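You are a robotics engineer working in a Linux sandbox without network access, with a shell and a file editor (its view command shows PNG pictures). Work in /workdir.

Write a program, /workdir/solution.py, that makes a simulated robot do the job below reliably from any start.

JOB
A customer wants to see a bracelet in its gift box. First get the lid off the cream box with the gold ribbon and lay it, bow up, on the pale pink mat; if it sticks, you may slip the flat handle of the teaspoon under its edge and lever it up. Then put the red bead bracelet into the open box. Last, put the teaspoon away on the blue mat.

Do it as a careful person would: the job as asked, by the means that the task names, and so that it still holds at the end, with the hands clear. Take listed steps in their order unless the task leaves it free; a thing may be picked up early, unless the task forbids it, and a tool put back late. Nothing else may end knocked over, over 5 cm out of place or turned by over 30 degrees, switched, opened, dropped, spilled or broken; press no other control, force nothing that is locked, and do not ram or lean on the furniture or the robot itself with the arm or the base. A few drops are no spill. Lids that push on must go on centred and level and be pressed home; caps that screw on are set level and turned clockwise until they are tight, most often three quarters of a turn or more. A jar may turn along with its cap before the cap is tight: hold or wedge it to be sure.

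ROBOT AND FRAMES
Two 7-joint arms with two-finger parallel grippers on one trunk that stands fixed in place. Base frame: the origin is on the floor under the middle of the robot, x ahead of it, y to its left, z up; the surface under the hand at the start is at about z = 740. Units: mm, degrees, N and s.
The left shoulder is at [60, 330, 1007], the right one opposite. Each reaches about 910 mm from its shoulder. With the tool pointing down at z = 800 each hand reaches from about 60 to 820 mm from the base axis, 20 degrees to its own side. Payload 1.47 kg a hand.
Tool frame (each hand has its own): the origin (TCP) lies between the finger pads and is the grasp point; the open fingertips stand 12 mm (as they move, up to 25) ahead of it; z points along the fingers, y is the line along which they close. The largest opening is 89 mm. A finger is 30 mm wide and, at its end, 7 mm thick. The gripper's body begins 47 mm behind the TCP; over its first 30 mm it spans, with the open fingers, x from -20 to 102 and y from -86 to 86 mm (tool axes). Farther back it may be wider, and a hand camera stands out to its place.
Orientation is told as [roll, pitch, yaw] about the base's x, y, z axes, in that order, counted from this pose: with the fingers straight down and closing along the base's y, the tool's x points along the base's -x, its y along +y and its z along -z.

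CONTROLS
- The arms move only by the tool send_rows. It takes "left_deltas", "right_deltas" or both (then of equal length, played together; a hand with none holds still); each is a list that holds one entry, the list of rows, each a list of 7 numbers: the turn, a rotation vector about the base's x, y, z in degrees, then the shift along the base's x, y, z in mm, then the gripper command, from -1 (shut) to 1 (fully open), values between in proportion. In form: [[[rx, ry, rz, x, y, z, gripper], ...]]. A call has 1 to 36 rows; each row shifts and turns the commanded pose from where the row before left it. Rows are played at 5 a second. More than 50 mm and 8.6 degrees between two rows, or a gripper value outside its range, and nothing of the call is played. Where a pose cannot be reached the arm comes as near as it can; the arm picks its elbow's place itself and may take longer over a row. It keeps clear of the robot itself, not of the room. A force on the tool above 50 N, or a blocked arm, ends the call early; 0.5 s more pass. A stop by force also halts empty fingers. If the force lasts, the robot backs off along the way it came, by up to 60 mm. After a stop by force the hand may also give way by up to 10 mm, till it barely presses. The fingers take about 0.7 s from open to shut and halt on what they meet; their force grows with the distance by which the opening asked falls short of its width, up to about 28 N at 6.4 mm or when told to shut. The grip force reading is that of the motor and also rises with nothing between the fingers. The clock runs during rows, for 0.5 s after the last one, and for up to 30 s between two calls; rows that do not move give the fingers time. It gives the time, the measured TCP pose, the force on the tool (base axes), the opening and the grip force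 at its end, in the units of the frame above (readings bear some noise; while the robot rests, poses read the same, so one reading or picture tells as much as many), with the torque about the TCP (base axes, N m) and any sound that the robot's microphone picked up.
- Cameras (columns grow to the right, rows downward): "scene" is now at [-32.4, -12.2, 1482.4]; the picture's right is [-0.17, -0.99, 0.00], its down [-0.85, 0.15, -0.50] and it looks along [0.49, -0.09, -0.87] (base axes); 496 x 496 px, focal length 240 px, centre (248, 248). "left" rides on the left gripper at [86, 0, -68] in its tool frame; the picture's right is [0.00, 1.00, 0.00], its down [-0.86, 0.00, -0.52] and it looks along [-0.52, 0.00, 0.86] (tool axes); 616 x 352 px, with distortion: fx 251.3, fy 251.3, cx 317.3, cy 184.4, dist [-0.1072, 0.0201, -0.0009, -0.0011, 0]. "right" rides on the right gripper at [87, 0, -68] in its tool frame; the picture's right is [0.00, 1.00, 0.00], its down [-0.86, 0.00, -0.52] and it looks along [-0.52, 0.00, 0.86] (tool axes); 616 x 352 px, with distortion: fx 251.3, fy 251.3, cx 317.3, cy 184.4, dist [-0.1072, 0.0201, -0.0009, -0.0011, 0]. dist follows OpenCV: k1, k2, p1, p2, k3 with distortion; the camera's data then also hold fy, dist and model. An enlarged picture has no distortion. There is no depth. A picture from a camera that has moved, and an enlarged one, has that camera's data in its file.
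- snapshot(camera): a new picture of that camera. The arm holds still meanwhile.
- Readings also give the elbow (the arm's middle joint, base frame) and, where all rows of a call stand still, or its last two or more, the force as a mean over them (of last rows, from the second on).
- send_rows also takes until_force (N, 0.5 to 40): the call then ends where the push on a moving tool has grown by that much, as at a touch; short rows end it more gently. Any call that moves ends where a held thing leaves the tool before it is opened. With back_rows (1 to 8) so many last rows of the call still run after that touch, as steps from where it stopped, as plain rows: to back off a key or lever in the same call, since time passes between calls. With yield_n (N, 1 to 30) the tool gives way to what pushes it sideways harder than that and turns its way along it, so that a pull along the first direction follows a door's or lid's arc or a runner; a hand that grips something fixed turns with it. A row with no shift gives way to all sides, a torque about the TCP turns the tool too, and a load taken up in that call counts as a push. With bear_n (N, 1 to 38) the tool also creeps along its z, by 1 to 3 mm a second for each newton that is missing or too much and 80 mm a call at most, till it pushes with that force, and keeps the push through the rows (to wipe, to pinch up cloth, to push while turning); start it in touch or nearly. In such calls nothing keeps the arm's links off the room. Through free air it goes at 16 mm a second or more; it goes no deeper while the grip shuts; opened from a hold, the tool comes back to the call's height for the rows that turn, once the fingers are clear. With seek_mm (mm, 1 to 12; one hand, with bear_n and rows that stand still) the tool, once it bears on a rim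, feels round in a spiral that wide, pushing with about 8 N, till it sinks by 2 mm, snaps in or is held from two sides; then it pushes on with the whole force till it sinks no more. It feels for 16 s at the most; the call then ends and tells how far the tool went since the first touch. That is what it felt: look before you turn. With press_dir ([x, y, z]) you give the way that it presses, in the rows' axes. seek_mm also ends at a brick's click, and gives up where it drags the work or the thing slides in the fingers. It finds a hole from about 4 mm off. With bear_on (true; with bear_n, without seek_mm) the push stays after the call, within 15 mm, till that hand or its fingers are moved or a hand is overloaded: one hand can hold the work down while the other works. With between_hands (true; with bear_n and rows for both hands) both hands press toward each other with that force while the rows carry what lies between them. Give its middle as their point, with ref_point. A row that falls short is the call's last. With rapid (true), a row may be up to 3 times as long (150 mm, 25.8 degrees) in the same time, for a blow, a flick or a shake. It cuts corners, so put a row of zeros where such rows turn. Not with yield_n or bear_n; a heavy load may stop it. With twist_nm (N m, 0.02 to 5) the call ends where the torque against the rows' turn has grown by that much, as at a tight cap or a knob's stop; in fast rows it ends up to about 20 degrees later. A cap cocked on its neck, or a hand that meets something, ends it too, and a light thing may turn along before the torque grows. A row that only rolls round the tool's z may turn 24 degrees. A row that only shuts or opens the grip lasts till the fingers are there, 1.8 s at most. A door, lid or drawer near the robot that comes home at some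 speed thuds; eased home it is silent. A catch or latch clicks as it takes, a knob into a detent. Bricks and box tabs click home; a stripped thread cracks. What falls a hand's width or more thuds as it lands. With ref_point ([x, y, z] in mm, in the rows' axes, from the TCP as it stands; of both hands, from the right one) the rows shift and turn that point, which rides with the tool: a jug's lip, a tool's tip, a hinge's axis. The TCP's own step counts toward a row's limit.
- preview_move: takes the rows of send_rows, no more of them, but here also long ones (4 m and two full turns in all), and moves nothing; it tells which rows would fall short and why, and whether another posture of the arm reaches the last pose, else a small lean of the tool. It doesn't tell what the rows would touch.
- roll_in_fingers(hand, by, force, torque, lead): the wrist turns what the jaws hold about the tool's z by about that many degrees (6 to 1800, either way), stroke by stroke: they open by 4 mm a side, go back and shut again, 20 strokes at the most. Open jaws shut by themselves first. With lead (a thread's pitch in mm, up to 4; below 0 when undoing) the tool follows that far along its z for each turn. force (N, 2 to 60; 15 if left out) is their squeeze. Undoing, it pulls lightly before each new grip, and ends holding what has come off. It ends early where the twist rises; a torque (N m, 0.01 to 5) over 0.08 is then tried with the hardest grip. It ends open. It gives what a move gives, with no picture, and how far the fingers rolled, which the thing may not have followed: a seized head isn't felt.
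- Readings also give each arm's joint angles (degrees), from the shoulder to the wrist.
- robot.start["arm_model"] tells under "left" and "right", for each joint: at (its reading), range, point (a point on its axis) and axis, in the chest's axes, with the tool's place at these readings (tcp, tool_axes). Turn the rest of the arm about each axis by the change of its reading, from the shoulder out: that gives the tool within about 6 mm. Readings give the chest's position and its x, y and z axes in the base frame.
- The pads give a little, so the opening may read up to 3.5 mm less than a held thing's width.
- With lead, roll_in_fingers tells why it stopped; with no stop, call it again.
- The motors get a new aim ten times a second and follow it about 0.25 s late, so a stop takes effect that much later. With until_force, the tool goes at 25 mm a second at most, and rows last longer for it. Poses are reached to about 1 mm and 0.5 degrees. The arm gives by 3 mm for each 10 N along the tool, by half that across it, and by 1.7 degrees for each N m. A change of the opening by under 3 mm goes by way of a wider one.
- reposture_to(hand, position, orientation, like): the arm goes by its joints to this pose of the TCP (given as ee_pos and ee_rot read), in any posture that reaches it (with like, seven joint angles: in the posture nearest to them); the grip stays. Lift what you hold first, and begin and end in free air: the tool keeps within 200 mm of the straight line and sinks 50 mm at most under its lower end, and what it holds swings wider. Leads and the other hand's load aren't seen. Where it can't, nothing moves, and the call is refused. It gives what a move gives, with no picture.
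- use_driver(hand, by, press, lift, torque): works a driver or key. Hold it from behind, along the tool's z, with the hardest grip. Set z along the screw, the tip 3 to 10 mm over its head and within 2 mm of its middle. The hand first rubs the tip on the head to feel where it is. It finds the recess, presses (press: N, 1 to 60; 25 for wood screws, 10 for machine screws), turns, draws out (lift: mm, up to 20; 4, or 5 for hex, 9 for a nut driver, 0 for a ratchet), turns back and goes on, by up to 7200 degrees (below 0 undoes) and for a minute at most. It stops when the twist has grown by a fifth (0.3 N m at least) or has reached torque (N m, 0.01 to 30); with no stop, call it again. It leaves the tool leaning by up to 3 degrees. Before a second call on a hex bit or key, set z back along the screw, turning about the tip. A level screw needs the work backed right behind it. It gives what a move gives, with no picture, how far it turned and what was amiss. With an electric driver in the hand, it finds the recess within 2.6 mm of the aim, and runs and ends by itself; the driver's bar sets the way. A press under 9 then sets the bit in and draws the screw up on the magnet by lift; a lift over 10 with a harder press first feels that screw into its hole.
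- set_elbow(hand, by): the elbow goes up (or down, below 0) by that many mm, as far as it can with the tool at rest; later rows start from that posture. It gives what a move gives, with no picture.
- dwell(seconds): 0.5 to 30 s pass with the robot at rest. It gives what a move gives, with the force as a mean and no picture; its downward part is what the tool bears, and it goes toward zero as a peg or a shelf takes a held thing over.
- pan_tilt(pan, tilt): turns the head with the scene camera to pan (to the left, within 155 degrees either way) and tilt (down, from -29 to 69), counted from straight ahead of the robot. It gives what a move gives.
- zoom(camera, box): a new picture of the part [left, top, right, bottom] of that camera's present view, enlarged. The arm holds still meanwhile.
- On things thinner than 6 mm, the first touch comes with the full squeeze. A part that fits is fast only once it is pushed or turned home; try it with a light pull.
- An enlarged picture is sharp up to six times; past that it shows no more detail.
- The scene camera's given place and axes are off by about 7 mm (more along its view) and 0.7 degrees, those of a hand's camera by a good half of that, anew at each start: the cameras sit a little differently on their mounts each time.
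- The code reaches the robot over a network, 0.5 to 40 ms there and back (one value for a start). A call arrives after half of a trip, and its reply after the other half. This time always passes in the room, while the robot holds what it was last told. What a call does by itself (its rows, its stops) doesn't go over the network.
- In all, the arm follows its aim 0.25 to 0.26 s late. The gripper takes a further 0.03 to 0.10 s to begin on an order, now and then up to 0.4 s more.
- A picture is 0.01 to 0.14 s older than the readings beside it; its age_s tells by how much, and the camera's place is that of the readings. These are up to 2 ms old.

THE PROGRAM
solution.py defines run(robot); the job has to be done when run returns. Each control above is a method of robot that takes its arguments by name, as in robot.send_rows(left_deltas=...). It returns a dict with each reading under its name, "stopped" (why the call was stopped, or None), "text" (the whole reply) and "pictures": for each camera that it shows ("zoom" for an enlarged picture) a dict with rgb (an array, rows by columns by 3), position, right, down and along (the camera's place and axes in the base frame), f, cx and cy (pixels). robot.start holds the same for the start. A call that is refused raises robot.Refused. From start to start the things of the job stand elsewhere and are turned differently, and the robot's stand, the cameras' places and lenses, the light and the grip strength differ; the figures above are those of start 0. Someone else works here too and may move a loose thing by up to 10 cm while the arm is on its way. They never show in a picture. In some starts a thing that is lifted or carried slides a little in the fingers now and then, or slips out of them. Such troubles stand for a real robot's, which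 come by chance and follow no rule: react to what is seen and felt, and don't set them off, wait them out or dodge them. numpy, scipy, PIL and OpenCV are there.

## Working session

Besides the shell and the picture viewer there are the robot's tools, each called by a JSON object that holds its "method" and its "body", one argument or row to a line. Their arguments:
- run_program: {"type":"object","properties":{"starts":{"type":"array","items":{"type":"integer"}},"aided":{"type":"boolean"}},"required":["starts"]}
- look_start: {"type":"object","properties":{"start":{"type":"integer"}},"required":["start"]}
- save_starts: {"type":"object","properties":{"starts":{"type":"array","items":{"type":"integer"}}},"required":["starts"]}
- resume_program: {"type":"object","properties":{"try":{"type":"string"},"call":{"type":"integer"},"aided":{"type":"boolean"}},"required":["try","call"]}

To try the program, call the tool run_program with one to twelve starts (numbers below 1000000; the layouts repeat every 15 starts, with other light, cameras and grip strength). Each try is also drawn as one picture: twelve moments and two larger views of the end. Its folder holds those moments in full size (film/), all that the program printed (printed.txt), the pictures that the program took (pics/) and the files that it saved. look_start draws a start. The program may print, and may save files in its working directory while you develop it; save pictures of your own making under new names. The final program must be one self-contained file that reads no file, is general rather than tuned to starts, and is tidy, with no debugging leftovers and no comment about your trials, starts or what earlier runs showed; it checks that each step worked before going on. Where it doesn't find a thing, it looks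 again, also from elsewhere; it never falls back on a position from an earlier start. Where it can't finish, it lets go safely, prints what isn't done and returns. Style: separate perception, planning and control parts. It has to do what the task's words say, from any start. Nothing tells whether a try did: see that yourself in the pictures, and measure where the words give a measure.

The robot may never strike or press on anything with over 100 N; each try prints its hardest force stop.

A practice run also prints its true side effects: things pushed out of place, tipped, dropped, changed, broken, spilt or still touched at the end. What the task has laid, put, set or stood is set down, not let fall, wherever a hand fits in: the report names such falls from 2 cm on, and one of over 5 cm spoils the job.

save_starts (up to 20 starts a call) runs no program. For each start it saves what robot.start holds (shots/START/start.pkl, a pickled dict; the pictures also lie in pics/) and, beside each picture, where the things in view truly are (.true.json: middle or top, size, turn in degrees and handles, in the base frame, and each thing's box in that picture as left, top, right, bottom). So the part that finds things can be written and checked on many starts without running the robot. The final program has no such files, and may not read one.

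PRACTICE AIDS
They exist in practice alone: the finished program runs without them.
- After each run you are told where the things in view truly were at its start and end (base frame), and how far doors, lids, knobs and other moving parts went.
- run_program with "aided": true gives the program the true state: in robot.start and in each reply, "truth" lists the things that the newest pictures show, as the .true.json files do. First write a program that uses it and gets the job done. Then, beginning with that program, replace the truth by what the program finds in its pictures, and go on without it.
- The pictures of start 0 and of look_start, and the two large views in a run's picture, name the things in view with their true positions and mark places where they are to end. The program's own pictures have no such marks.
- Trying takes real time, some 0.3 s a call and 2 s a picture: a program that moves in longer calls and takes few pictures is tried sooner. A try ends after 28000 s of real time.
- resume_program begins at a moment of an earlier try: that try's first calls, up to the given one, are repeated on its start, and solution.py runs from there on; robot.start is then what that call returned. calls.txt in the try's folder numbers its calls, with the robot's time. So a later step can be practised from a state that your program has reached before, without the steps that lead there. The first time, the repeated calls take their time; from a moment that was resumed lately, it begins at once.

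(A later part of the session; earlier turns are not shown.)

```bash
cd /workdir && cat src/c_plan.py src/d_ctl.py
```

```text
# ========================================================================================== planning

TRAVEL_Z = DESK_Z + 240                               # the hand goes from place to place above this
CARRY_Z = DESK_Z + 28                                 # a load's underside on its way over the mats
OVER_RIM_Z = RIM_Z + 13                               # a load's underside near the box
BOX_BERTH = 150.0                                     # a load that is this far from the box's middle passes it

LID_BASE = square(LID_SIDE) - LID_SKIRT * UP
RING_BASE = heading(np.arange(0, 360, 30)) * (RING_RADIUS + BEAD_RADIUS) - BEAD_RADIUS * UP
SPOON_BASE = square(1.0) * [SPOON_LENGTH, BOWL_WIDTH, 0] - SPOON_RISE * UP


def azimuth(side, point):
    """The way from this arm's shoulder to the point."""
    return bearing(point - SHOULDERS[side])


def sides_near(point):
    return sorted(SHOULDERS, key=lambda side: level_distance(point, SHOULDERS[side]))


def wrist_turn(side, pose):
    """How far the hand is turned from the middle of its wrist's range."""
    return HANDED[side] * (pose.yaw - azimuth(side, pose.point)) - 180


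def unwound(side, pose):
    """The same pose, its yaw counted within the wrist's range."""
    return replace(pose, yaw=pose.yaw - HANDED[side] * 360 * round(wrist_turn(side, pose) / 360))


def reachable(side, pose, spare=22.0):
    fingers = pose.tool_axes[:, 2]
    wrist = pose.point - WRIST_SETBACK * fingers - SHOULDERS[side]
    stretch = np.hypot(np.linalg.norm(np.cross(wrist, fingers)) - WRIST_OFFSET, wrist @ fingers)
    return LEAST_REACH + spare < stretch < FULL_REACH - spare and abs(wrist_turn(side, pose)) < 165


def posture(side, pose):
    """Joint angles near those that reach the pose with the elbow up."""
    return [-HANDED[side] * azimuth(side, pose.point), 0.0, 0.0, 100.0, 0.0, 70.0, wrist_turn(side, pose)]


def rest_pose(side):
    """High up and out of the scene camera's way."""
    return Pose(SHOULDERS[side] + [260, 0, 170], HANDED[side] * 180)


def drawn_back(pose):
    """The pose, drawn back along the fingers to the height for travelling."""
    return pose.shifted(pose.axes[:, 2] * max(TRAVEL_Z - pose.point[2], 0) / pose.axes[2, 2])


def lookout(side, point, height):
    """The hand's pose whose camera looks at the point from this height, with the fingers out of its way."""
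    away = azimuth(side, point)
    slant = CAMERA_SLANT * ramp(level_distance(point, SHOULDERS[side]), 300, 650)
    hand = Pose(np.zeros(3), away + HANDED[side] * 180, slant * heading(away))
    sight = hand.axes @ rotation([0, 6 - CAMERA_SLANT, 0]) @ -UP
    return drawn_back(hand.shifted(point + sight * height / sight[2] - hand.place(CAMERA_PLACE)))


def pinch(spot, yaw, slant, way):
    """The hand's pose that has the lowest edge of the fingertips level with the spot."""
    tips = Pose(spot + FINGER_HALF_WIDTH * np.sin(np.radians(abs(slant))) * UP, yaw, slant * heading(way))
    return tips.shifted(fingertip_lead(20) * tips.axes[:, 2])


def feasible(side, grasps):
    grasps = [unwound(side, grasp) for grasp in grasps]
    return [grasp for grasp in grasps if reachable(side, grasp) and reachable(side, grasp.shifted(50 * UP))
            and grasp.place(CAMERA_CHIN)[:, 2].min() > RIM_Z + 5]


def lid_grasps(side, lid, goal, twisted):
    """Pinches across the bow with which the lid can be taken to the goal, best first.

    Unless all is near, the fingers slant along the bow, away from the shoulder. For a far lid they slant more
    and are twisted toward the line of the arm. That turns the box along, so what has been `twisted` before
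    counts against it.
    """
    away = azimuth(side, lid.point) - lid.yaw
    upright = [(0, 0)] if level_distance(goal, SHOULDERS[side]) < 620 else []
    grasps = []
    for bow in sorted((BOW_SKEW, BOW_SKEW + 180), key=lambda bow: abs(wrap(away - bow))):
        for twist, slant in upright + [(0, 25), (10, 25), (15, 32), (15, 38), (18, 40)]:
            twist = max(twist - twisted, 0)
            way = bow + np.clip(wrap(away - bow), -twist, twist)
            grasps.append(lid.carrying(pinch(slant / 4 * heading(way) + UP, way + 180, slant, way)))
    return feasible(side, grasps)


def ring_grasps(side, ring):
    """Pinches with one finger inside the bracelet and one outside, best first: on the robot's side of it."""
    away = azimuth(side, ring.point)
    grasps = []
    for slant, turn in product((0, 12, -12, 28), (335, 20, 295, 60, 250, 105, 205, 150)):
        yaw = away + HANDED[side] * turn
        beads = ring.place(RING_RADIUS * heading(yaw - HANDED[side] * 90 - ring.yaw))
        grasps.append(pinch(at_height(beads, max(beads[2] - 8, DESK_Z)), yaw, slant, away))
    return feasible(side, grasps)


def propped_ring_grasps(side, ring, box):
    """Grasps across the whole of a bracelet that leans on the box, clear of the box's wall."""
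    outward = box.yaw + 90 * round(bearing(box.local(ring.point)) / 90)
    gap = (ring.point - box.point) @ heading(outward) - BOX_SIDE / 2 - FINGER_HALF_WIDTH
    spot = at_height(ring.point + max(6 - gap, 0) * heading(outward), MAT_Z + 2)
    return feasible(side, [pinch(spot, outward + turn, slant, azimuth(side, spot))
                           for turn, slant in product((0, 180), (0, 12, 28))])


def spoon_grasps(side, spoon):
    """Pinches across the handle near the spoon's middle, best first: upright, with the camera over the bowl."""
    spot = at_height(spoon.place([-8, 0, 0]), DESK_Z)
    return feasible(side, [pinch(spot, spoon.yaw + turn, slant, azimuth(side, spot))
                           for slant, turn in product((0, -8, -16, 12), (180, 0))])


def twist_at_bow(lid, hand):
    """By how much the shutting fingers turn the lid."""
    return wrap(lid.relative(hand).yaw - BOW_SKEW, 180)


@dataclass(frozen=True, eq=False)
class Load:
    """A thing in the fingers: its pose in the hand's axes, and the points of its underside in its own."""
    inner: Pose
    base: np.ndarray

    def underside(self, hand):
        return hand.carrying(self.inner).place(self.base)[:, 2].min()

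    def raised(self, hand, z):
        """The hand, moved up or down till the load's underside is at this height."""
        return hand.shifted((z - self.underside(hand)) * UP)

    def over(self, hand, point, z):
        """The hand, shifted till the load is over the point with its underside at this height."""
        return self.raised(hand.shifted(point - hand.place(self.inner.point)), z)

    def level_hand(self, yaw):
        """A hand with this yaw that holds the load level."""
        hand = self.inner.relative(Pose(np.zeros(3)))
        return Pose(np.zeros(3), yaw - hand.yaw).carrying(hand)


def staging_point(box, distance):
    """A place on the robot's side of the box."""
    return box - distance * heading(bearing(box))


def way_clear_of(box, hand, load):
    """The hand's poses that lift a load and, if it is at the box, take it over the rim and away from there."""
    if level_distance(hand.place(load.inner.point), box) > BOX_BERTH - 10:
        return [load.raised(hand, max(CARRY_Z, load.underside(hand) + 20))]
    return [load.raised(hand, max(OVER_RIM_Z, load.underside(hand) + 10)),
            load.over(hand, staging_point(box, BOX_BERTH), OVER_RIM_Z)]


def laying_pose(side, mat, load, yaws):
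    """The hand's pose that lays the load level on the mat, with room round it and near the middle.

    `yaws` are the hand's yaws to choose from, the better ones first. None if the mat is out of reach.
    """
    spots = mat.plan.points[::3, ::3][mat.room[::3, ::3] > 5]
    if not len(spots):
        return None
    offside = np.linalg.norm(spots - mat.pose.point, axis=1)
    hands = [load.level_hand(yaw) for yaw in yaws]
    rooms = [mat.room_at(spots[:, None] + load.base @ hand.carrying(load.inner).axes.T).min(1) for hand in hands]
    merit = np.minimum(rooms, 30) - 0.05 * offside - 0.3 * np.arange(len(hands))[:, None]
    for turn, spot in zip(*np.unravel_index(np.argsort(-merit, axis=None), merit.shape)):
        hand = load.over(hands[turn], spots[spot], MAT_Z)
        if reachable(side, hand, spare=10):
            return hand
    return None


def way_to_box(side, box, hand, load):
    """The hand's poses that take the bracelet to the robot's side of the box, turn it there and raise it."""
    turning, waiting = staging_point(box.point, BOX_BERTH + 40), staging_point(box.point, BOX_BERTH - 30)
    boxing = boxing_pose(side, box, load)
    swung = hand.yaw + azimuth(side, turning) - azimuth(side, hand.point)
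    lean = boxing.lean * ramp(level_distance(waiting, SHOULDERS[side]), 500, 620)
    return [load.over(replace(hand, yaw=swung + np.clip(boxing.yaw - swung, -30, 30)), turning, CARRY_Z),
            load.over(replace(hand, yaw=boxing.yaw), turning, CARRY_Z),
            load.over(replace(boxing, lean=lean), waiting, OVER_RIM_Z)]


def boxing_pose(side, box, load):
    """The hand's pose that holds the bracelet over the box. Its slant keeps the fingers off the far wall."""
    away = azimuth(side, box.point)
    for slant in (28, 32, 36, 40):
        hand = load.over(Pose(np.zeros(3), away + HANDED[side] * 90, slant * heading(away)), box.point, OVER_RIM_Z)
        if reachable(side, hand, spare=12) and reachable(side, load.raised(hand, DESK_Z - 15), spare=12):
            break
    return hand


def is_seated(lid):
    return lid.tilt < 10 and abs(lid.point[2] - LID_SEATED_Z) < 7


def lies_on(mat, pose, base):
    """Whether a thing lies level and wholly on the mat."""
    points = pose.place(base)
    return mat.margin(points) > 3 and abs(points[:, 2].mean() - MAT_Z) < 10 and pose.tilt < 12


def lies_in(box, ring):
    return abs(box.local(ring.point)[:2]).max() < 30 and ring.point[2] < RIM_Z - 14


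def leans_on(box, ring):
    return 0 < abs(box.local(ring.point)[:2]).max() - BOX_SIDE / 2 < RING_RADIUS + 10 and ring.tilt > 18


# =========================================================================================== control

ROWS_PER_CALL, ROWS_PER_SECOND = 36, 5
FREE_SPEED, CARRY_SPEED, NEAR_SPEED, TOUCH_SPEED = 200.0, 130.0, 50.0, 15.0       # mm/s
TURN_SPEED = 35.0                                     # degrees/s
EMPTY_OPENING = 3.0


class Mishap(Exception):
    """A try at a step has gone wrong."""


class Arm:
    """One arm and its gripper. A move that is blocked, falls short or loses the load raises Mishap."""

    def __init__(self, robot, side):
        self.robot, self.side = robot, side
        self.read(robot.start, 0.0)
        self.asked = FULL_OPENING
        self.loaded = False

    def read(self, reply, near_yaw):
        axes = Rotation.from_euler("xyz", reply[f"{self.side}_ee_rot"], degrees=True).as_matrix()
        self.pose = Pose.of(reply[f"{self.side}_ee_pos"], axes, near_yaw)
        self.opening = reply[f"{self.side}_grip_width"]

    def send(self, path, **options):
        """Play the rows that lead through these poses. Returns whether the call was stopped."""
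        command = float(np.clip(2 * self.asked / FULL_OPENING - 1, -1, 1))
        rows = [[*Rotation.from_matrix(end.axes @ start.axes.T).as_rotvec(degrees=True).tolist(),
                 *(end.point - start.point).tolist(), command] for start, end in pairwise(path)]
        reply = self.robot.send_rows(**{f"{self.side}_deltas": [rows]}, **options)
        self.read(reply, (path[0].yaw + path[-1].yaw) / 2)
        if self.loaded and self.opening < EMPTY_OPENING:
            self.loaded = False
            raise Mishap("it slipped out of the fingers")
        return reply["stopped"] is not None

    def is_at(self, goal, distance, angle):
        return all(np.less(self.pose.gap(goal), (distance, angle)))

    def rows_to(self, goal, speed):
        return max(np.divide(self.pose.gap(goal), (speed, TURN_SPEED))) * ROWS_PER_SECOND

    def glide(self, goal, speed):
        count = int(np.clip(np.ceil(self.rows_to(goal, speed) * np.pi / 2), 1, ROWS_PER_CALL))
        shares = (1 - np.cos(np.linspace(0, np.pi, count + 1))) / 2
        if self.send([self.pose.towards(goal, share) for share in shares]):
            raise Mishap(f"the {self.side} arm was stopped on its way")

    def move(self, goal, speed=FREE_SPEED):
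        """Go to the pose in a straight line, with a soft start and stop."""
        start = self.pose
        legs = int(self.rows_to(goal, speed) * np.pi / 2 / (ROWS_PER_CALL - 2)) + 1
        for leg in range(1, legs + 1):
            self.glide(start.towards(goal, leg / legs), speed)
        if not self.is_at(goal, 2.5, 2):
            self.glide(goal, speed)
        if not self.is_at(goal, 10, 6):
            raise Mishap(f"the {self.side} arm fell short of its goal")

    def feel(self, goal, force, speed=TOUCH_SPEED):
        """Go slowly toward the pose till the hand meets something with this force. Returns whether it did."""
        start = self.pose
        legs = int(self.rows_to(goal, speed) / (ROWS_PER_CALL - 4)) + 1
        for leg in range(1, legs + 1):
            end = start.towards(goal, leg / legs)
            count = int(np.clip(np.ceil(self.rows_to(end, speed)), 1, ROWS_PER_CALL))
            if self.send([self.pose.towards(end, share) for share in np.linspace(0, 1, count + 1)], until_force=force):
                return True
        return False

    def grip(self, opening):
        self.asked = opening
        self.send([self.pose] * 2)

    def take(self, widths):
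        """Shut the fingers gently on a thing whose width lies between these two."""
        self.grip(widths[1])
        self.grip(0.0)
        self.loaded = widths[0] < self.opening < widths[1]
        if not self.loaded:
            raise Mishap("the fingers missed it")

    def lower_to_touch(self):
        """Lower the hand till it or its load bears on something."""
        if not self.feel(self.pose.shifted((DESK_Z + 15 - self.pose.point[2]) * UP), force=2):
            raise Mishap("nothing was there to set it on")

    def release(self):
        self.loaded = False
        self.grip(self.opening + 10)

    def withdraw(self):
        """Draw the empty hand back along its fingers to the height for travelling, and open it."""
        if self.pose.point[2] < TRAVEL_Z - 10:
            self.move(drawn_back(self.pose))
        if self.asked < FULL_OPENING:
            self.grip(FULL_OPENING)

    def travel(self, goal):
        """Take the empty hand to a pose high over the desk, and the arm into its elbow-up posture."""
        self.withdraw()
        if self.is_at(goal, 15, 5):
            return
        try:
            reply = self.robot.reposture_to(
                hand=self.side, position=goal.point.tolist(), like=posture(self.side, goal),
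                orientation=Rotation.from_matrix(goal.axes).as_euler("xyz", degrees=True).tolist())
            self.read(reply, goal.yaw)
        except self.robot.Refused:
            self.move(goal)
        if not self.is_at(goal, 15, 5):
            raise Mishap(f"the {self.side} arm fell short of its goal")


class Cameras:
    """Takes pictures and hands them on as views. The hand cameras are set right by the fingertips that they see."""

    def __init__(self, robot, arms):
        self.robot = robot
        self.first_views = {name: View(picture) for name, picture in robot.start["pictures"].items()}
        self.first_hands = {side: arm.pose for side, arm in arms.items()}
        self.mount_errors = {side: [] for side in arms}
        for side, arm in arms.items():
            self.calibrate(arm, self.first_views[side])

    def picture(self, camera, window=None):
        if window is None:
            return self.robot.snapshot(camera=camera)["pictures"][camera]
        return self.robot.zoom(camera=camera, box=window)["pictures"]["zoom"]

    def from_head(self, centre, half):
        return View(self.picture("scene", self.first_views["scene"].window(centre, half)))

    def from_hand(self, arm, centre=None, half=None):
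        """The hand camera's whole view, or its enlarged view of so much round the point."""
        window = None
        if centre is not None:
            as_at_first = self.first_hands[arm.side].place(arm.pose.local(centre))
            window = self.first_views[arm.side].window(as_at_first, half)
        errors = self.mount_errors[arm.side]
        view = View(self.picture(arm.side, window), arm.pose.axes @ np.median(errors, axis=0) if errors else 0.0)
        view.hide_fingers(arm.pose, arm.opening)
        return view

    def calibrate(self, arm, view=None):
        errors = self.mount_errors[arm.side]
        if len(errors) < 3:
            error = mount_error(view or View(self.picture(arm.side)), arm.pose, arm.opening)
            if error is not None:
                errors.append(error)
```

```bash
cd /workdir && cat src/e_job.py
```

```text
# =============================================================================================== job

TRIES = 10
HEAD_SURVEYS = ((520, 130), (520, -300))              # together these take in what the hands can reach
HAND_SURVEYS = ((380, 260), (640, 260), (420, 10), (700, 10), (420, -330), (660, -250))


@dataclass(frozen=True, eq=False)
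class Thing:
    name: str
    find: Callable
    z: float                                          # the height of its pose as it lies
    size: float                                       # how much round it a close look takes in
    look_from: float = 340.0
    base: np.ndarray = None                           # the points of its underside
    opening: float = 0.0                              # of the fingers as they come down round it
    widths: tuple = ()                                # between which the fingers halt on it


LID = Thing("lid", find_lid, LID_SEATED_Z - 5, 160, base=LID_BASE, opening=48, widths=(11, 26))
RING = Thing("bracelet", find_ring, DESK_Z + BEAD_RADIUS + 2, 140, base=RING_BASE, opening=32, widths=(6, 21))
PROPPED_RING = replace(RING, opening=FULL_OPENING, widths=(50, 82))
SPOON = Thing("spoon", find_spoon, DESK_Z + SPOON_RISE, 170, base=SPOON_BASE, opening=32, widths=(3, 17))
BOX = Thing("open box", find_box, RIM_Z, 160)
PINK_MAT = Thing("pink mat", partial(find_mat, "pink"), MAT_Z, 320, look_from=460)
BLUE_MAT = Thing("blue mat", partial(find_mat, "blue"), MAT_Z, 320, look_from=460)


class GiveUp(Exception):
    """A step can't be done."""


class Job:
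    def __init__(self, robot):
        self.robot = robot
        self.arms = {side: Arm(robot, side) for side in SHOULDERS}
        self.cameras = Cameras(robot, self.arms)
        self.places = {}                              # where each thing was last known to be
        self.mats = {}
        self.in_hand = None
        self.failed_picks = 0                         # in a row
        self.twisted = 0.0                            # how far the box has been turned along with its lid

    # Finding things.

    def rest(self, but=None):
        for arm in self.arms.values():
            if arm is not but:
                arm.travel(rest_pose(arm.side))

    def go(self, side, pose):
        arm = self.arms[side]
        self.rest(but=arm)
        arm.travel(pose)
        return arm

    def look_down_on(self, side, place, height, half):
        pose = lookout(side, place, height)
        if not reachable(side, pose, spare=10):
            return None
        arm = self.go(side, pose)
        self.cameras.calibrate(arm)
        return self.cameras.from_hand(arm, place, half)

    def surveys(self, z):
        """Wide views of the desk, each with its centre: first from the head, then from the hands."""
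        for place in HEAD_SURVEYS:
            self.rest()
            yield self.cameras.from_head(at_height(place, z), 360), at_height(place, z)
        for place in HAND_SURVEYS:
            yield self.look_down_on(sides_near(place)[0], at_height(place, z), 460, 320), at_height(place, z)

    def leads(self, thing):
        """Places where the thing may be, each with the arm that is to take a close look."""
        if thing in self.places:
            yield from product([self.places[thing]], sides_near(self.places[thing]))
        for view, centre in self.surveys(thing.z):
            for seen in thing.find(view, Pose(centre), 360, close=False) if view else []:
                yield seen.pose.point, sides_near(seen.pose.point)[0]

    def locate(self, thing):
        """The thing as it is seen from close above."""
        for place, side in self.leads(thing):
            for _ in range(3):
                place = at_height(place, thing.z)
                view = self.look_down_on(side, place, thing.look_from, thing.size)
                sightings = thing.find(view, Pose(place), 110, close=True) if view else []
                if not sightings:
                    break
                aim, place = place, sightings[0].pose.point
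                if level_distance(aim, place) < 50:
                    self.places[thing] = place
                    return sightings[0]
        raise GiveUp(f"the {thing.name} is nowhere to be seen")

    def locate_mat(self, thing):
        """The mat as it was first seen, before anything was laid on it, unless it has been moved since."""
        mat = self.locate(thing)
        if thing not in self.mats or level_distance(mat.pose.point, self.mats[thing].pose.point) > 20:
            self.mats[thing] = mat
        return self.mats[thing]

    def spot(self, view, thing, pose):
        """The thing's pose in a view from just above the place where it was."""
        sightings = thing.find(view, pose, 60, close=True)
        if not sightings:
            raise Mishap(f"the {thing.name} is no longer seen where it was")
        self.places[thing] = sightings[0].pose.point
        return sightings[0].pose

    # Handling things.

    def pick(self, thing, pose, grasps_for):
        """Close in on the thing, looking again on the way down, and grip it. Returns the arm and the thing's pose.

        The best grasp gets two tries; after that each try takes the next one.
        """
        choices = [(side, grasp) for side in sides_near(pose.point) for grasp in grasps_for(side, pose)]
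        if not choices:
            raise GiveUp(f"the {thing.name} is out of reach")
        side, grasp = choices[max(self.failed_picks - 1, 0) % len(choices)]
        self.failed_picks += 1
        arm = self.go(side, drawn_back(grasp.shifted(85 * UP)))
        arm.asked = thing.opening
        arm.move(grasp.shifted(85 * UP))
        for height in (27, 0):
            pose = self.spot(self.cameras.from_hand(arm), thing, pose)
            grasp = min(grasps_for(side, pose), key=lambda other: sum(grasp.gap(other)), default=None)
            if grasp is None or level_distance(grasp.point, arm.pose.point) > 18 or grasp.gap(arm.pose)[1] > 20:
                raise Mishap(f"the {thing.name} has been moved")
            self.descend(arm, grasp.shifted(height * UP), touch=height == 0)
        self.in_hand = thing
        arm.take(thing.widths)
        return arm, pose

    @staticmethod
    def descend(arm, goal, touch):
        """Bring the open fingers straight down to the pose or, with `touch`, till they bear on what is there."""
        above = goal.shifted((arm.pose.point[2] - goal.point[2]) * UP)
        if not arm.is_at(above, 2.5, 2):
            arm.move(above, NEAR_SPEED)
        met = arm.feel(goal.shifted(-3 * UP), force=2) if touch else arm.feel(goal, force=3.5, speed=25)
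        if met and not arm.is_at(goal, 9, 5):
            raise Mishap("something is in the hand's way")

    def lift(self, arm, load):
        lifted, *onward = way_clear_of(self.places[BOX], arm.pose, load)
        arm.move(lifted, NEAR_SPEED)
        self.failed_picks = 0
        for pose in onward:
            arm.move(pose, CARRY_SPEED)

    def let_go(self, arm):
        """Open the fingers, once what they hold is set down, and draw the hand back."""
        if arm.loaded:
            arm.lower_to_touch()
        if arm.asked == 0:
            self.places[self.in_hand] = arm.pose.point
            arm.release()
        arm.withdraw()

    def lay_on(self, mat, arm, load, yaws):
        """Carry the load low over the desk till it is just above a free spot of the mat."""
        pose = laying_pose(arm.side, mat, load, yaws)
        if pose is None:
            raise Mishap("no free spot of the mat is within reach")
        arm.move(load.raised(pose, CARRY_Z), CARRY_SPEED)

    def check_laid(self, thing, mat):
        pose = self.locate(thing).pose
        if self.mats[mat].room_at(pose.place(thing.base)).min() < 5:
            raise Mishap(f"the {thing.name} has no free room round it on the {mat.name}")
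        if not lies_on(self.locate_mat(mat), pose, thing.base):
            raise Mishap(f"the {thing.name} doesn't lie wholly and flat on the {mat.name}")

    # The three steps.

    def lay_lid(self):
        mat = self.locate_mat(PINK_MAT)
        lid = self.locate(LID).pose
        self.places.setdefault(BOX, lid.point)
        arm, lid = self.pick(LID, lid, partial(lid_grasps, goal=mat.pose.point, twisted=self.twisted))
        twist, seated = twist_at_bow(lid, arm.pose), is_seated(lid)
        if seated:
            self.places[BOX] = lid.point
            self.twisted += abs(twist)
        load = Load(arm.pose.relative(replace(lid, yaw=lid.yaw + twist)), LID.base)
        grasp = arm.pose
        self.lift(arm, load)
        view = self.cameras.from_hand(arm)
        if seated and view.mean(1 - view.pale, lid.place(square(60) - 20 * UP)) > 0.7:
            arm.move(grasp.shifted((arm.pose.point[2] - grasp.point[2]) * UP), CARRY_SPEED)
            raise Mishap("the box came up with its lid")
        yaws = azimuth(arm.side, mat.pose.point) + HANDED[arm.side] * 180 + np.array([0, -10, 10, -20, 20])
        load = self.lid_in_hand(view, arm, load)
        arm.move(load.raised(arm.pose, CARRY_Z), NEAR_SPEED)
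        self.lay_on(mat, arm, load, yaws)
        self.lay_on(mat, arm, self.lid_in_hand(self.cameras.from_hand(arm), arm, load), yaws)
        self.let_go(arm)
        self.check_laid(LID, PINK_MAT)

    @staticmethod
    def lid_in_hand(view, arm, load):
        seen = fit_lid(view, [arm.pose.carrying(load.inner)], tilted=True)
        return replace(load, inner=arm.pose.relative(seen.pose)) if seen.score > 0.6 else load

    def box_bracelet(self):
        box, ring = self.locate(BOX).pose, self.locate(RING).pose
        if lies_in(box, ring):
            return
        if leans_on(box, ring):
            ring = self.lay_flat(box, ring)
        arm, ring = self.pick(RING, ring, ring_grasps)
        load = Load(arm.pose.relative(ring), RING.base)
        self.lift(arm, load)
        for waiting in way_to_box(arm.side, box, arm.pose, load):
            arm.move(waiting, CARRY_SPEED)
        try:
            self.lower_into_box(arm, self.centre_over_box(arm, load, box))
        except Mishap:
            if arm.loaded:
                arm.move(load.raised(arm.pose, OVER_RIM_Z), NEAR_SPEED)
                arm.move(waiting, CARRY_SPEED)
            raise
        self.let_go(arm)
        if not lies_in(self.locate(BOX).pose, self.locate(RING).pose):
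            raise Mishap("the bracelet doesn't lie in the box")

    def lay_flat(self, box, ring):
        """Take a bracelet that leans on the box away from it and set it down. Returns how it lies then."""
        arm, ring = self.pick(PROPPED_RING, ring, partial(propped_ring_grasps, box=box))
        self.lift(arm, Load(arm.pose.relative(ring), RING.base))
        self.let_go(arm)
        return self.locate(RING).pose

    def centre_over_box(self, arm, load, box):
        """Steer the bracelet over the middle of the box by sight. Returns how it sits in the fingers."""
        load = self.ring_in_hand(self.cameras.from_hand(arm), arm, load)
        arm.move(boxing_pose(arm.side, box, load), CARRY_SPEED)
        for _ in range(4):
            view = self.cameras.from_hand(arm)
            box, load = self.spot(view, BOX, box), self.ring_in_hand(view, arm, load)
            goal = boxing_pose(arm.side, box, load)
            arrived = arm.is_at(goal, 10, 6)
            arm.move(goal, CARRY_SPEED)
            if arrived:
                return load
        raise Mishap("the bracelet doesn't come to rest over the box")

    @staticmethod
    def ring_in_hand(view, arm, load):
        expected = arm.pose.carrying(load.inner)
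        seen = fit_ring(view, expected, expected.lean, depth=0)
        if seen.score < 0.3:
            raise Mishap("the bracelet isn't seen in the fingers")
        return replace(load, inner=arm.pose.relative(seen.pose))

    @staticmethod
    def lower_into_box(arm, load):
        """Set the bracelet's low side on the box's floor, then swing the rest of it down in the fingers."""
        arm.feel(load.raised(arm.pose, DESK_Z - 15), force=3, speed=20)
        if load.underside(arm.pose) > DESK_Z + 20:
            raise Mishap("the bracelet caught on the box's rim")
        arm.loaded = False
        arm.feel(arm.pose.shifted(-2 * RING_RADIUS * np.sin(np.radians(arm.pose.tilt - 10)) * UP), force=10)

    def put_spoon_away(self):
        mat = self.locate_mat(BLUE_MAT)
        arm, spoon = self.pick(SPOON, self.locate(SPOON).pose, spoon_grasps)
        load = Load(arm.pose.relative(spoon), SPOON.base)
        self.lift(arm, load)
        self.lay_on(mat, arm, load, arm.pose.yaw + np.array(sorted(range(-90, 91, 15), key=abs)))
        self.let_go(arm)
        self.check_laid(SPOON, BLUE_MAT)

    def carry_out(self, step):
        """Try a step till it has worked, each time from empty hands."""
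        for left in reversed(range(TRIES)):
            try:
                for arm in self.arms.values():
                    self.let_go(arm)
                return step()
            except (Mishap, self.robot.Refused) as mishap:
                if not left:
                    raise GiveUp(mishap) from mishap
                print(f"Trying again: {mishap}.")


def run(robot):
    job = Job(robot)
    steps = [("lay the lid on the pink mat", job.lay_lid),
             ("put the bracelet into the box", job.box_bracelet),
             ("put the spoon on the blue mat", job.put_spoon_away),
             ("take the hands away", job.rest)]
    for done, (_, step) in enumerate(steps):
        try:
            job.carry_out(step)
        except GiveUp as reason:
            print(f"Not done: {'; '.join(words for words, _ in steps[done:3] or steps[3:])} ({reason}).")
            try:
                job.carry_out(job.rest)
            except GiveUp as reason:
                print(f"The hands are not clear ({reason}).")
            return
    print("The lid is on the pink mat, the bracelet in the box and the spoon on the blue mat.")
```

```bash
cd /workdir && cat src/z_dev.py hack1.py scen.json; python sl.py 5 | cut -c1-220 | head -120
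```

```text
# ---- dev wrapper
import pickle, os, time, builtins, traceback, inspect
np.set_printoptions(precision=1,suppress=True,linewidth=200)
_run=run
class Spy:
    def __init__(s,robot):
        s.r=robot;s.Refused=robot.Refused;s.start=dict(robot.start);s.last=robot.start;s.truth={};s.n=0;s.calls=0
        if not s.start.get('pictures') or len(s.start['pictures'])<3:
            s.start['pictures']={c:robot.snapshot(camera=c)['pictures'][c] for c in('scene','left','right')}
        s.id='%x_%s'%(int(abs(sum(robot.start['left_ee_pos'])*10+s.start['pictures']['scene']['position'][0]*1e4+s.start['pictures']['scene']['rgb'].sum())),os.urandom(2).hex())
        s.f=open(f'/workdir/data/{s.id}.log','w');s.note(robot.start);s.job=None
    def log(s,*a): builtins.print(*a,file=s.f,flush=True)
    def note(s,r):
        for t in r.get('truth') or []:
            o=s.truth.get(t['name'])
            if o and 'stopper' not in t['name'] and not t['name'].endswith('bead') and (np.linalg.norm(np.subtract(o['centre'],t['centre']))>3 or abs(wrap((o.get('yaw') or 0)-(t.get('yaw') or 0)))>3):
                s.log('    true',t['name'],t['centre'],t.get('yaw'),'tilt',t.get('tilt'))
            s.truth[t['name']]=t
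    def where(s):
        return '.'.join(f.function for f in inspect.stack(0)[2:12][::-1] if f.function in set(dir(Job))|set(dir(Arm))|{'calibrate'} and f.function not in('carry_out','send','glide'))
    def __getattr__(s,k):
        def call(**kw):
            w=s.where()
            try:r=getattr(s.r,k)(**kw)
            except s.Refused as e:s.log('REFUSED',w,k,str(e)[:200]);raise
            s.calls+=1
            if k in('snapshot','zoom'):
                c=kw['camera'];s.n+=1;s.note(r);p=r['pictures']['zoom' if k=='zoom' else c]
                s.log(s.calls,'PIC',s.n,c,k,w)
                if not w.endswith('calibrate'):
                    pickle.dump(dict(pic=p,cam=c,tag=w,truth=r.get('truth'),all=dict(s.truth),errors=s.job and s.job.cameras.mount_errors,reading={h:{a:b for a,b in s.last.items() if a.startswith(h)} for h in('left','right')}),open(f'/workdir/data/{s.id}_{s.n:02d}_{w.replace(".","-")}.pkl','wb'))
            else:
                s.last=r;h=kw.get('hand') or ('left' if 'left_deltas' in kw else 'right')
                extra=[l[:110] for l in r['text'].split('\n') if not l.startswith(('t:','left_','right_','chest','head','left joints','right joints'))]
                s.log(s.calls,w,h[0],'t%.0f'%r['t'],r[h+'_ee_pos'],np.round(r[h+'_ee_rot']).astype(int).tolist(),'F%.0f'%np.linalg.norm(r[h+'_force']),'w',r[h+'_grip_width'],np.round(r[h+'_joint angles']).astype(int).tolist(),*extra)
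            return r
        return call
def run(robot):
    spy=Spy(robot);t0=time.time()
    global print
    def print(*a): builtins.print(*a);spy.log('>>>',*a)
    N={'lid':'box lid','bracelet':'red stock bracelet','spoon':'bead spoon','open box':'gift box','pink mat':'pink bead mat','blue mat':'blue bead mat'}
    DZ={'lid':3,'open box':21,'bracelet':1.5,'spoon':1,'pink mat':2,'blue mat':2}
    def show(name,ss):
        t=spy.truth.get(N[name])
        spy.log('    see',name,*[f"{x.pose.point} y{x.pose.yaw:.0f} t{x.pose.tilt:.0f} s{getattr(x,'score',0):.2f} err{x.pose.point-t['centre']-DZ[name]*UP if t else ''}" for x in ss[:3]])
    for th in(LID,RING,SPOON,BOX,PINK_MAT,BLUE_MAT):
        def wrapped(*a,_f=th.find,_n=th.name,**k):
            ss=_f(*a,**k);show(_n,ss);return ss
        object.__setattr__(th,'find',wrapped)
    for fn,name in(('fit_lid','lid'),('fit_ring','bracelet')):
        def wrapped(*a,_f=globals()[fn],_n=name,**k):
            x=_f(*a,**k)
            if inspect.stack(0)[1].function in dir(Job):show(_n,[x])
            return x
        globals()[fn]=wrapped
    init=Job.__init__
    def init2(self,r): init(self,r);spy.job=self
    Job.__init__=init2
    if 'hack' in globals():hack(spy)
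    try:_run(spy)
    except Exception:
        spy.log(traceback.format_exc());raise
    spy.log('mount',spy.job.cameras.mount_errors,'real s',round(time.time()-t0))
    builtins.print('id',spy.id)


def hack(spy):
    import json
    c=spy.truth['gift box']['centre']
    sc=json.load(open('/workdir/scen.json'))['%d,%d'%(round(c[0],-1),round(c[1],-1))]
    print('scenario',sc)
    move=Arm.move;count={}
    def move2(self,goal,speed=FREE_SPEED):
        w=spy.where()
        if self.loaded:
            count[w]=count.get(w,0)+1
            for tag,n,share in sc:
                if w==tag and n==count[w]:
                    move(self,self.pose.towards(goal,share),speed)
                    self.loaded=False;self.grip(self.opening+12)
                    move(self,self.pose.shifted(30*UP));self.loaded=True;self.grip(0.0)
        move(self,goal,speed)
    Arm.move=move2
    mean=View.mean
    def mean2(self,layer,points):
        if inspect.stack(0)[1].function=='lay_lid' and ['stuck',0,0] in sc:
            sc.remove(['stuck',0,0]);return 1.0
        return mean(self,layer,points)
    if ['stuck',0,0] in sc:View.mean=mean2
{"790,0":[["lay_lid.lift",2,0.35],["box_bracelet.centre_over_box",1,0.35]],
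 "790,50":[["box_bracelet.centre_over_box",1,0.45]],
 "690,50":[["box_bracelet.centre_over_box",1,0.52]],
 "590,50":[["box_bracelet.centre_over_box",1,0.45]],
 "740,100":[["box_bracelet.centre_over_box",1,0.3]]}
== 4b4e6d2_ff37.log mount {'left': [([ 2.,  3., -2.]), ([ 3.2,  3.7, -1.7]), ([ 3. ,  3.5, -1.5])], 'right': [([4.4, 1.1, 0.8]), ([ 4.8, -0.2,  1. ])]} real s 339
    
    >>> scenario [['box_bracelet.centre_over_box', 1, 0.3]]
    64 box_bracelet.centre_over_box.grip l t92 [674.7, 83.0, 881.5] [-27, 0, 71] F2 w 0.0 [-10, 32, 35, 104, -41, 26, -59]
    >>> Trying again: it slipped out of the fingers.
== 53dca31_39f3.log mount {'left': [([ 3.3, -1.9, -5. ]), ([ 2.4, -3.2, -5.1]), ([ 2.1, -3. , -4.5])], 'right': [([ 3. , -0.2,  3.1]), ([1. , 0.4, 2.9])]} real s 339
    
    >>> scenario [['box_bracelet.centre_over_box', 1, 0.52]]
    64 box_bracelet.centre_over_box.grip l t98 [648.0, 39.5, 878.2] [-24, 0, 66] F1 w 0.0 [-7, 33, 37, 103, -40, 30, -61]
    >>> Trying again: it slipped out of the fingers.
== 556fe7e_76fa.log mount {'left': [([-2.5, -0.1,  0.8]), ([-2.2,  1.1,  0.5]), ([-1.8,  1.1,  0.5])], 'right': [([-1.3,  1.5,  3.7]), ([-0.9,  1.3,  3.5])]} real s 379
    
    >>> scenario [['box_bracelet.centre_over_box', 1, 0.45]]
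    65 box_bracelet.centre_over_box.grip l t94 [738.0, 39.3, 881.2] [-28, 0, 69] F1 w 0.0 [1, 45, 30, 83, -37, 32, -66]
    >>> Trying again: it slipped out of the fingers.
== 582cc26_069a.log mount {'left': [([-1.6,  2. ,  1.1]), ([-1.3,  1.1,  1.9]), ([-1.6,  1. ,  1.5])], 'right': [([ 9.1,  1.5, -3.4])]} real s 355
    
    >>> scenario [['box_bracelet.centre_over_box', 1, 0.45]]
    64 box_bracelet.centre_over_box.grip l t92 [547.2, 33.1, 866.4] [-13, 0, 62] F1 w 0.0 [-29, 41, 70, 112, -55, 50, -51]
    >>> Trying again: it slipped out of the fingers.
== 5b7bbed_9c9b.log .8,  0.4, -6.3]), ([ 2.5, -1.1, -5.6]), ([ 2.7, -0.8, -6.1])], 'right': [([-1. , -1.5,  5.5]), ([-1.7, -2.5,  4.9]), ([-2.8, -1.6,  5.3])]} real s 559
    
    >>> scenario [['lay_lid.lift', 2, 0.35], ['box_bracelet.centre_over_box', 1, 0.35]]
    25 lay_lid.lift.grip l t32 [737.3, 4.0, 885.1] [0, 40, 116] F1 w 0.1 [14, 44, 10, 79, 38, 33, -73]
    >>> Trying again: it slipped out of the fingers.
    58 lay_lid.check_laid.locate.look_down_on.go.travel r t80 [523.2, -332.9, 1032.3] [0, 15, 180] F1 w 89.1 [0, -14, 0, 126, 0, 54, 0]
    >>> Trying again: the lid has no free room round it on the pink mat.
    116 box_bracelet.centre_over_box.grip l t152 [727.6, -6.4, 884.8] [-32, 0, 66] F1 w 0.1 [2, 47, 34, 83, -46, 30, -60]
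    >>> Trying again: it slipped out of the fingers.
    131 box_bracelet.lay_flat.pick.descend.feel r t171 [778.8, -78.2, 800.5] [28, 1, -72] F1 w 88.7 [4, 56, 21, 75, -32, 26, -70]
    >>> Trying again: the bracelet is no longer seen where it was.
    143 box_bracelet.lay_flat.pick.descend.feel r t189 [779.1, -79.2, 800.8] [28, 1, -72] F1 w 88.7 [4, 56, 21, 75, -32, 26, -70]
    >>> Trying again: the bracelet is no longer seen where it was.
    158 box_bracelet.lay_flat.pick.take.grip r t210 [773.1, -79.8, 774.8] [-28, -1, 108] F1 w 11.7 [31, 56, -15, 77, 27, 21, 76]
    >>> Trying again: the fingers missed it.
    173 box_bracelet.pick.descend.feel r t232 [759.0, -106.3, 809.7] [-26, 9, 126] F1 w 31.8 [36, 50, -22, 85, 36, 24, 46] stopped in row 12 (right hand): the force on the tool changed by as muc
    >>> Trying again: something is in the hand's way.
    191 box_bracelet.pick.take.grip r t257 [814.5, -87.1, 773.2] [27, 7, -85] F1 w 0.0 [17, 64, 2, 62, -2, 26, -75]
    >>> Trying again: the fingers missed it.
    206 box_bracelet.pick.descend.feel r t278 [784.1, -114.7, 812.1] [-12, 25, 171] F1 w 32.5 [29, 52, -17, 78, 28, 25, 6] stopped in row 11 (right hand): the force on the tool changed by as muc
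    >>> Trying again: something is in the hand's way.
    221 box_bracelet.pick.descend.feel r t298 [812.3, -107.1, 803.6] [15, 24, -128] F1 w 32.2 [24, 59, -12, 66, 21, 29, -44] stopped in row 2 (right hand): the force on the tool changed by as mu
    >>> Trying again: something is in the hand's way.
    237 box_bracelet.pick.take.grip r t323 [764.5, -77.8, 773.4] [-12, -5, 84] F5 w 0.0 [22, 62, -4, 57, 4, 48, 115]
    >>> Trying again: the fingers missed it.
    253 box_bracelet.pick.descend.feel r t347 [815.0, -110.7, 803.5] [15, 24, -129] F3 w 32.0 [9, 59, 11, 66, -15, 28, -24] stopped in row 3 (right hand): the force on the tool changed by as muc
    >>> Not done: put the bracelet into the box; put the spoon on the blue mat (something is in the hand's way).
```

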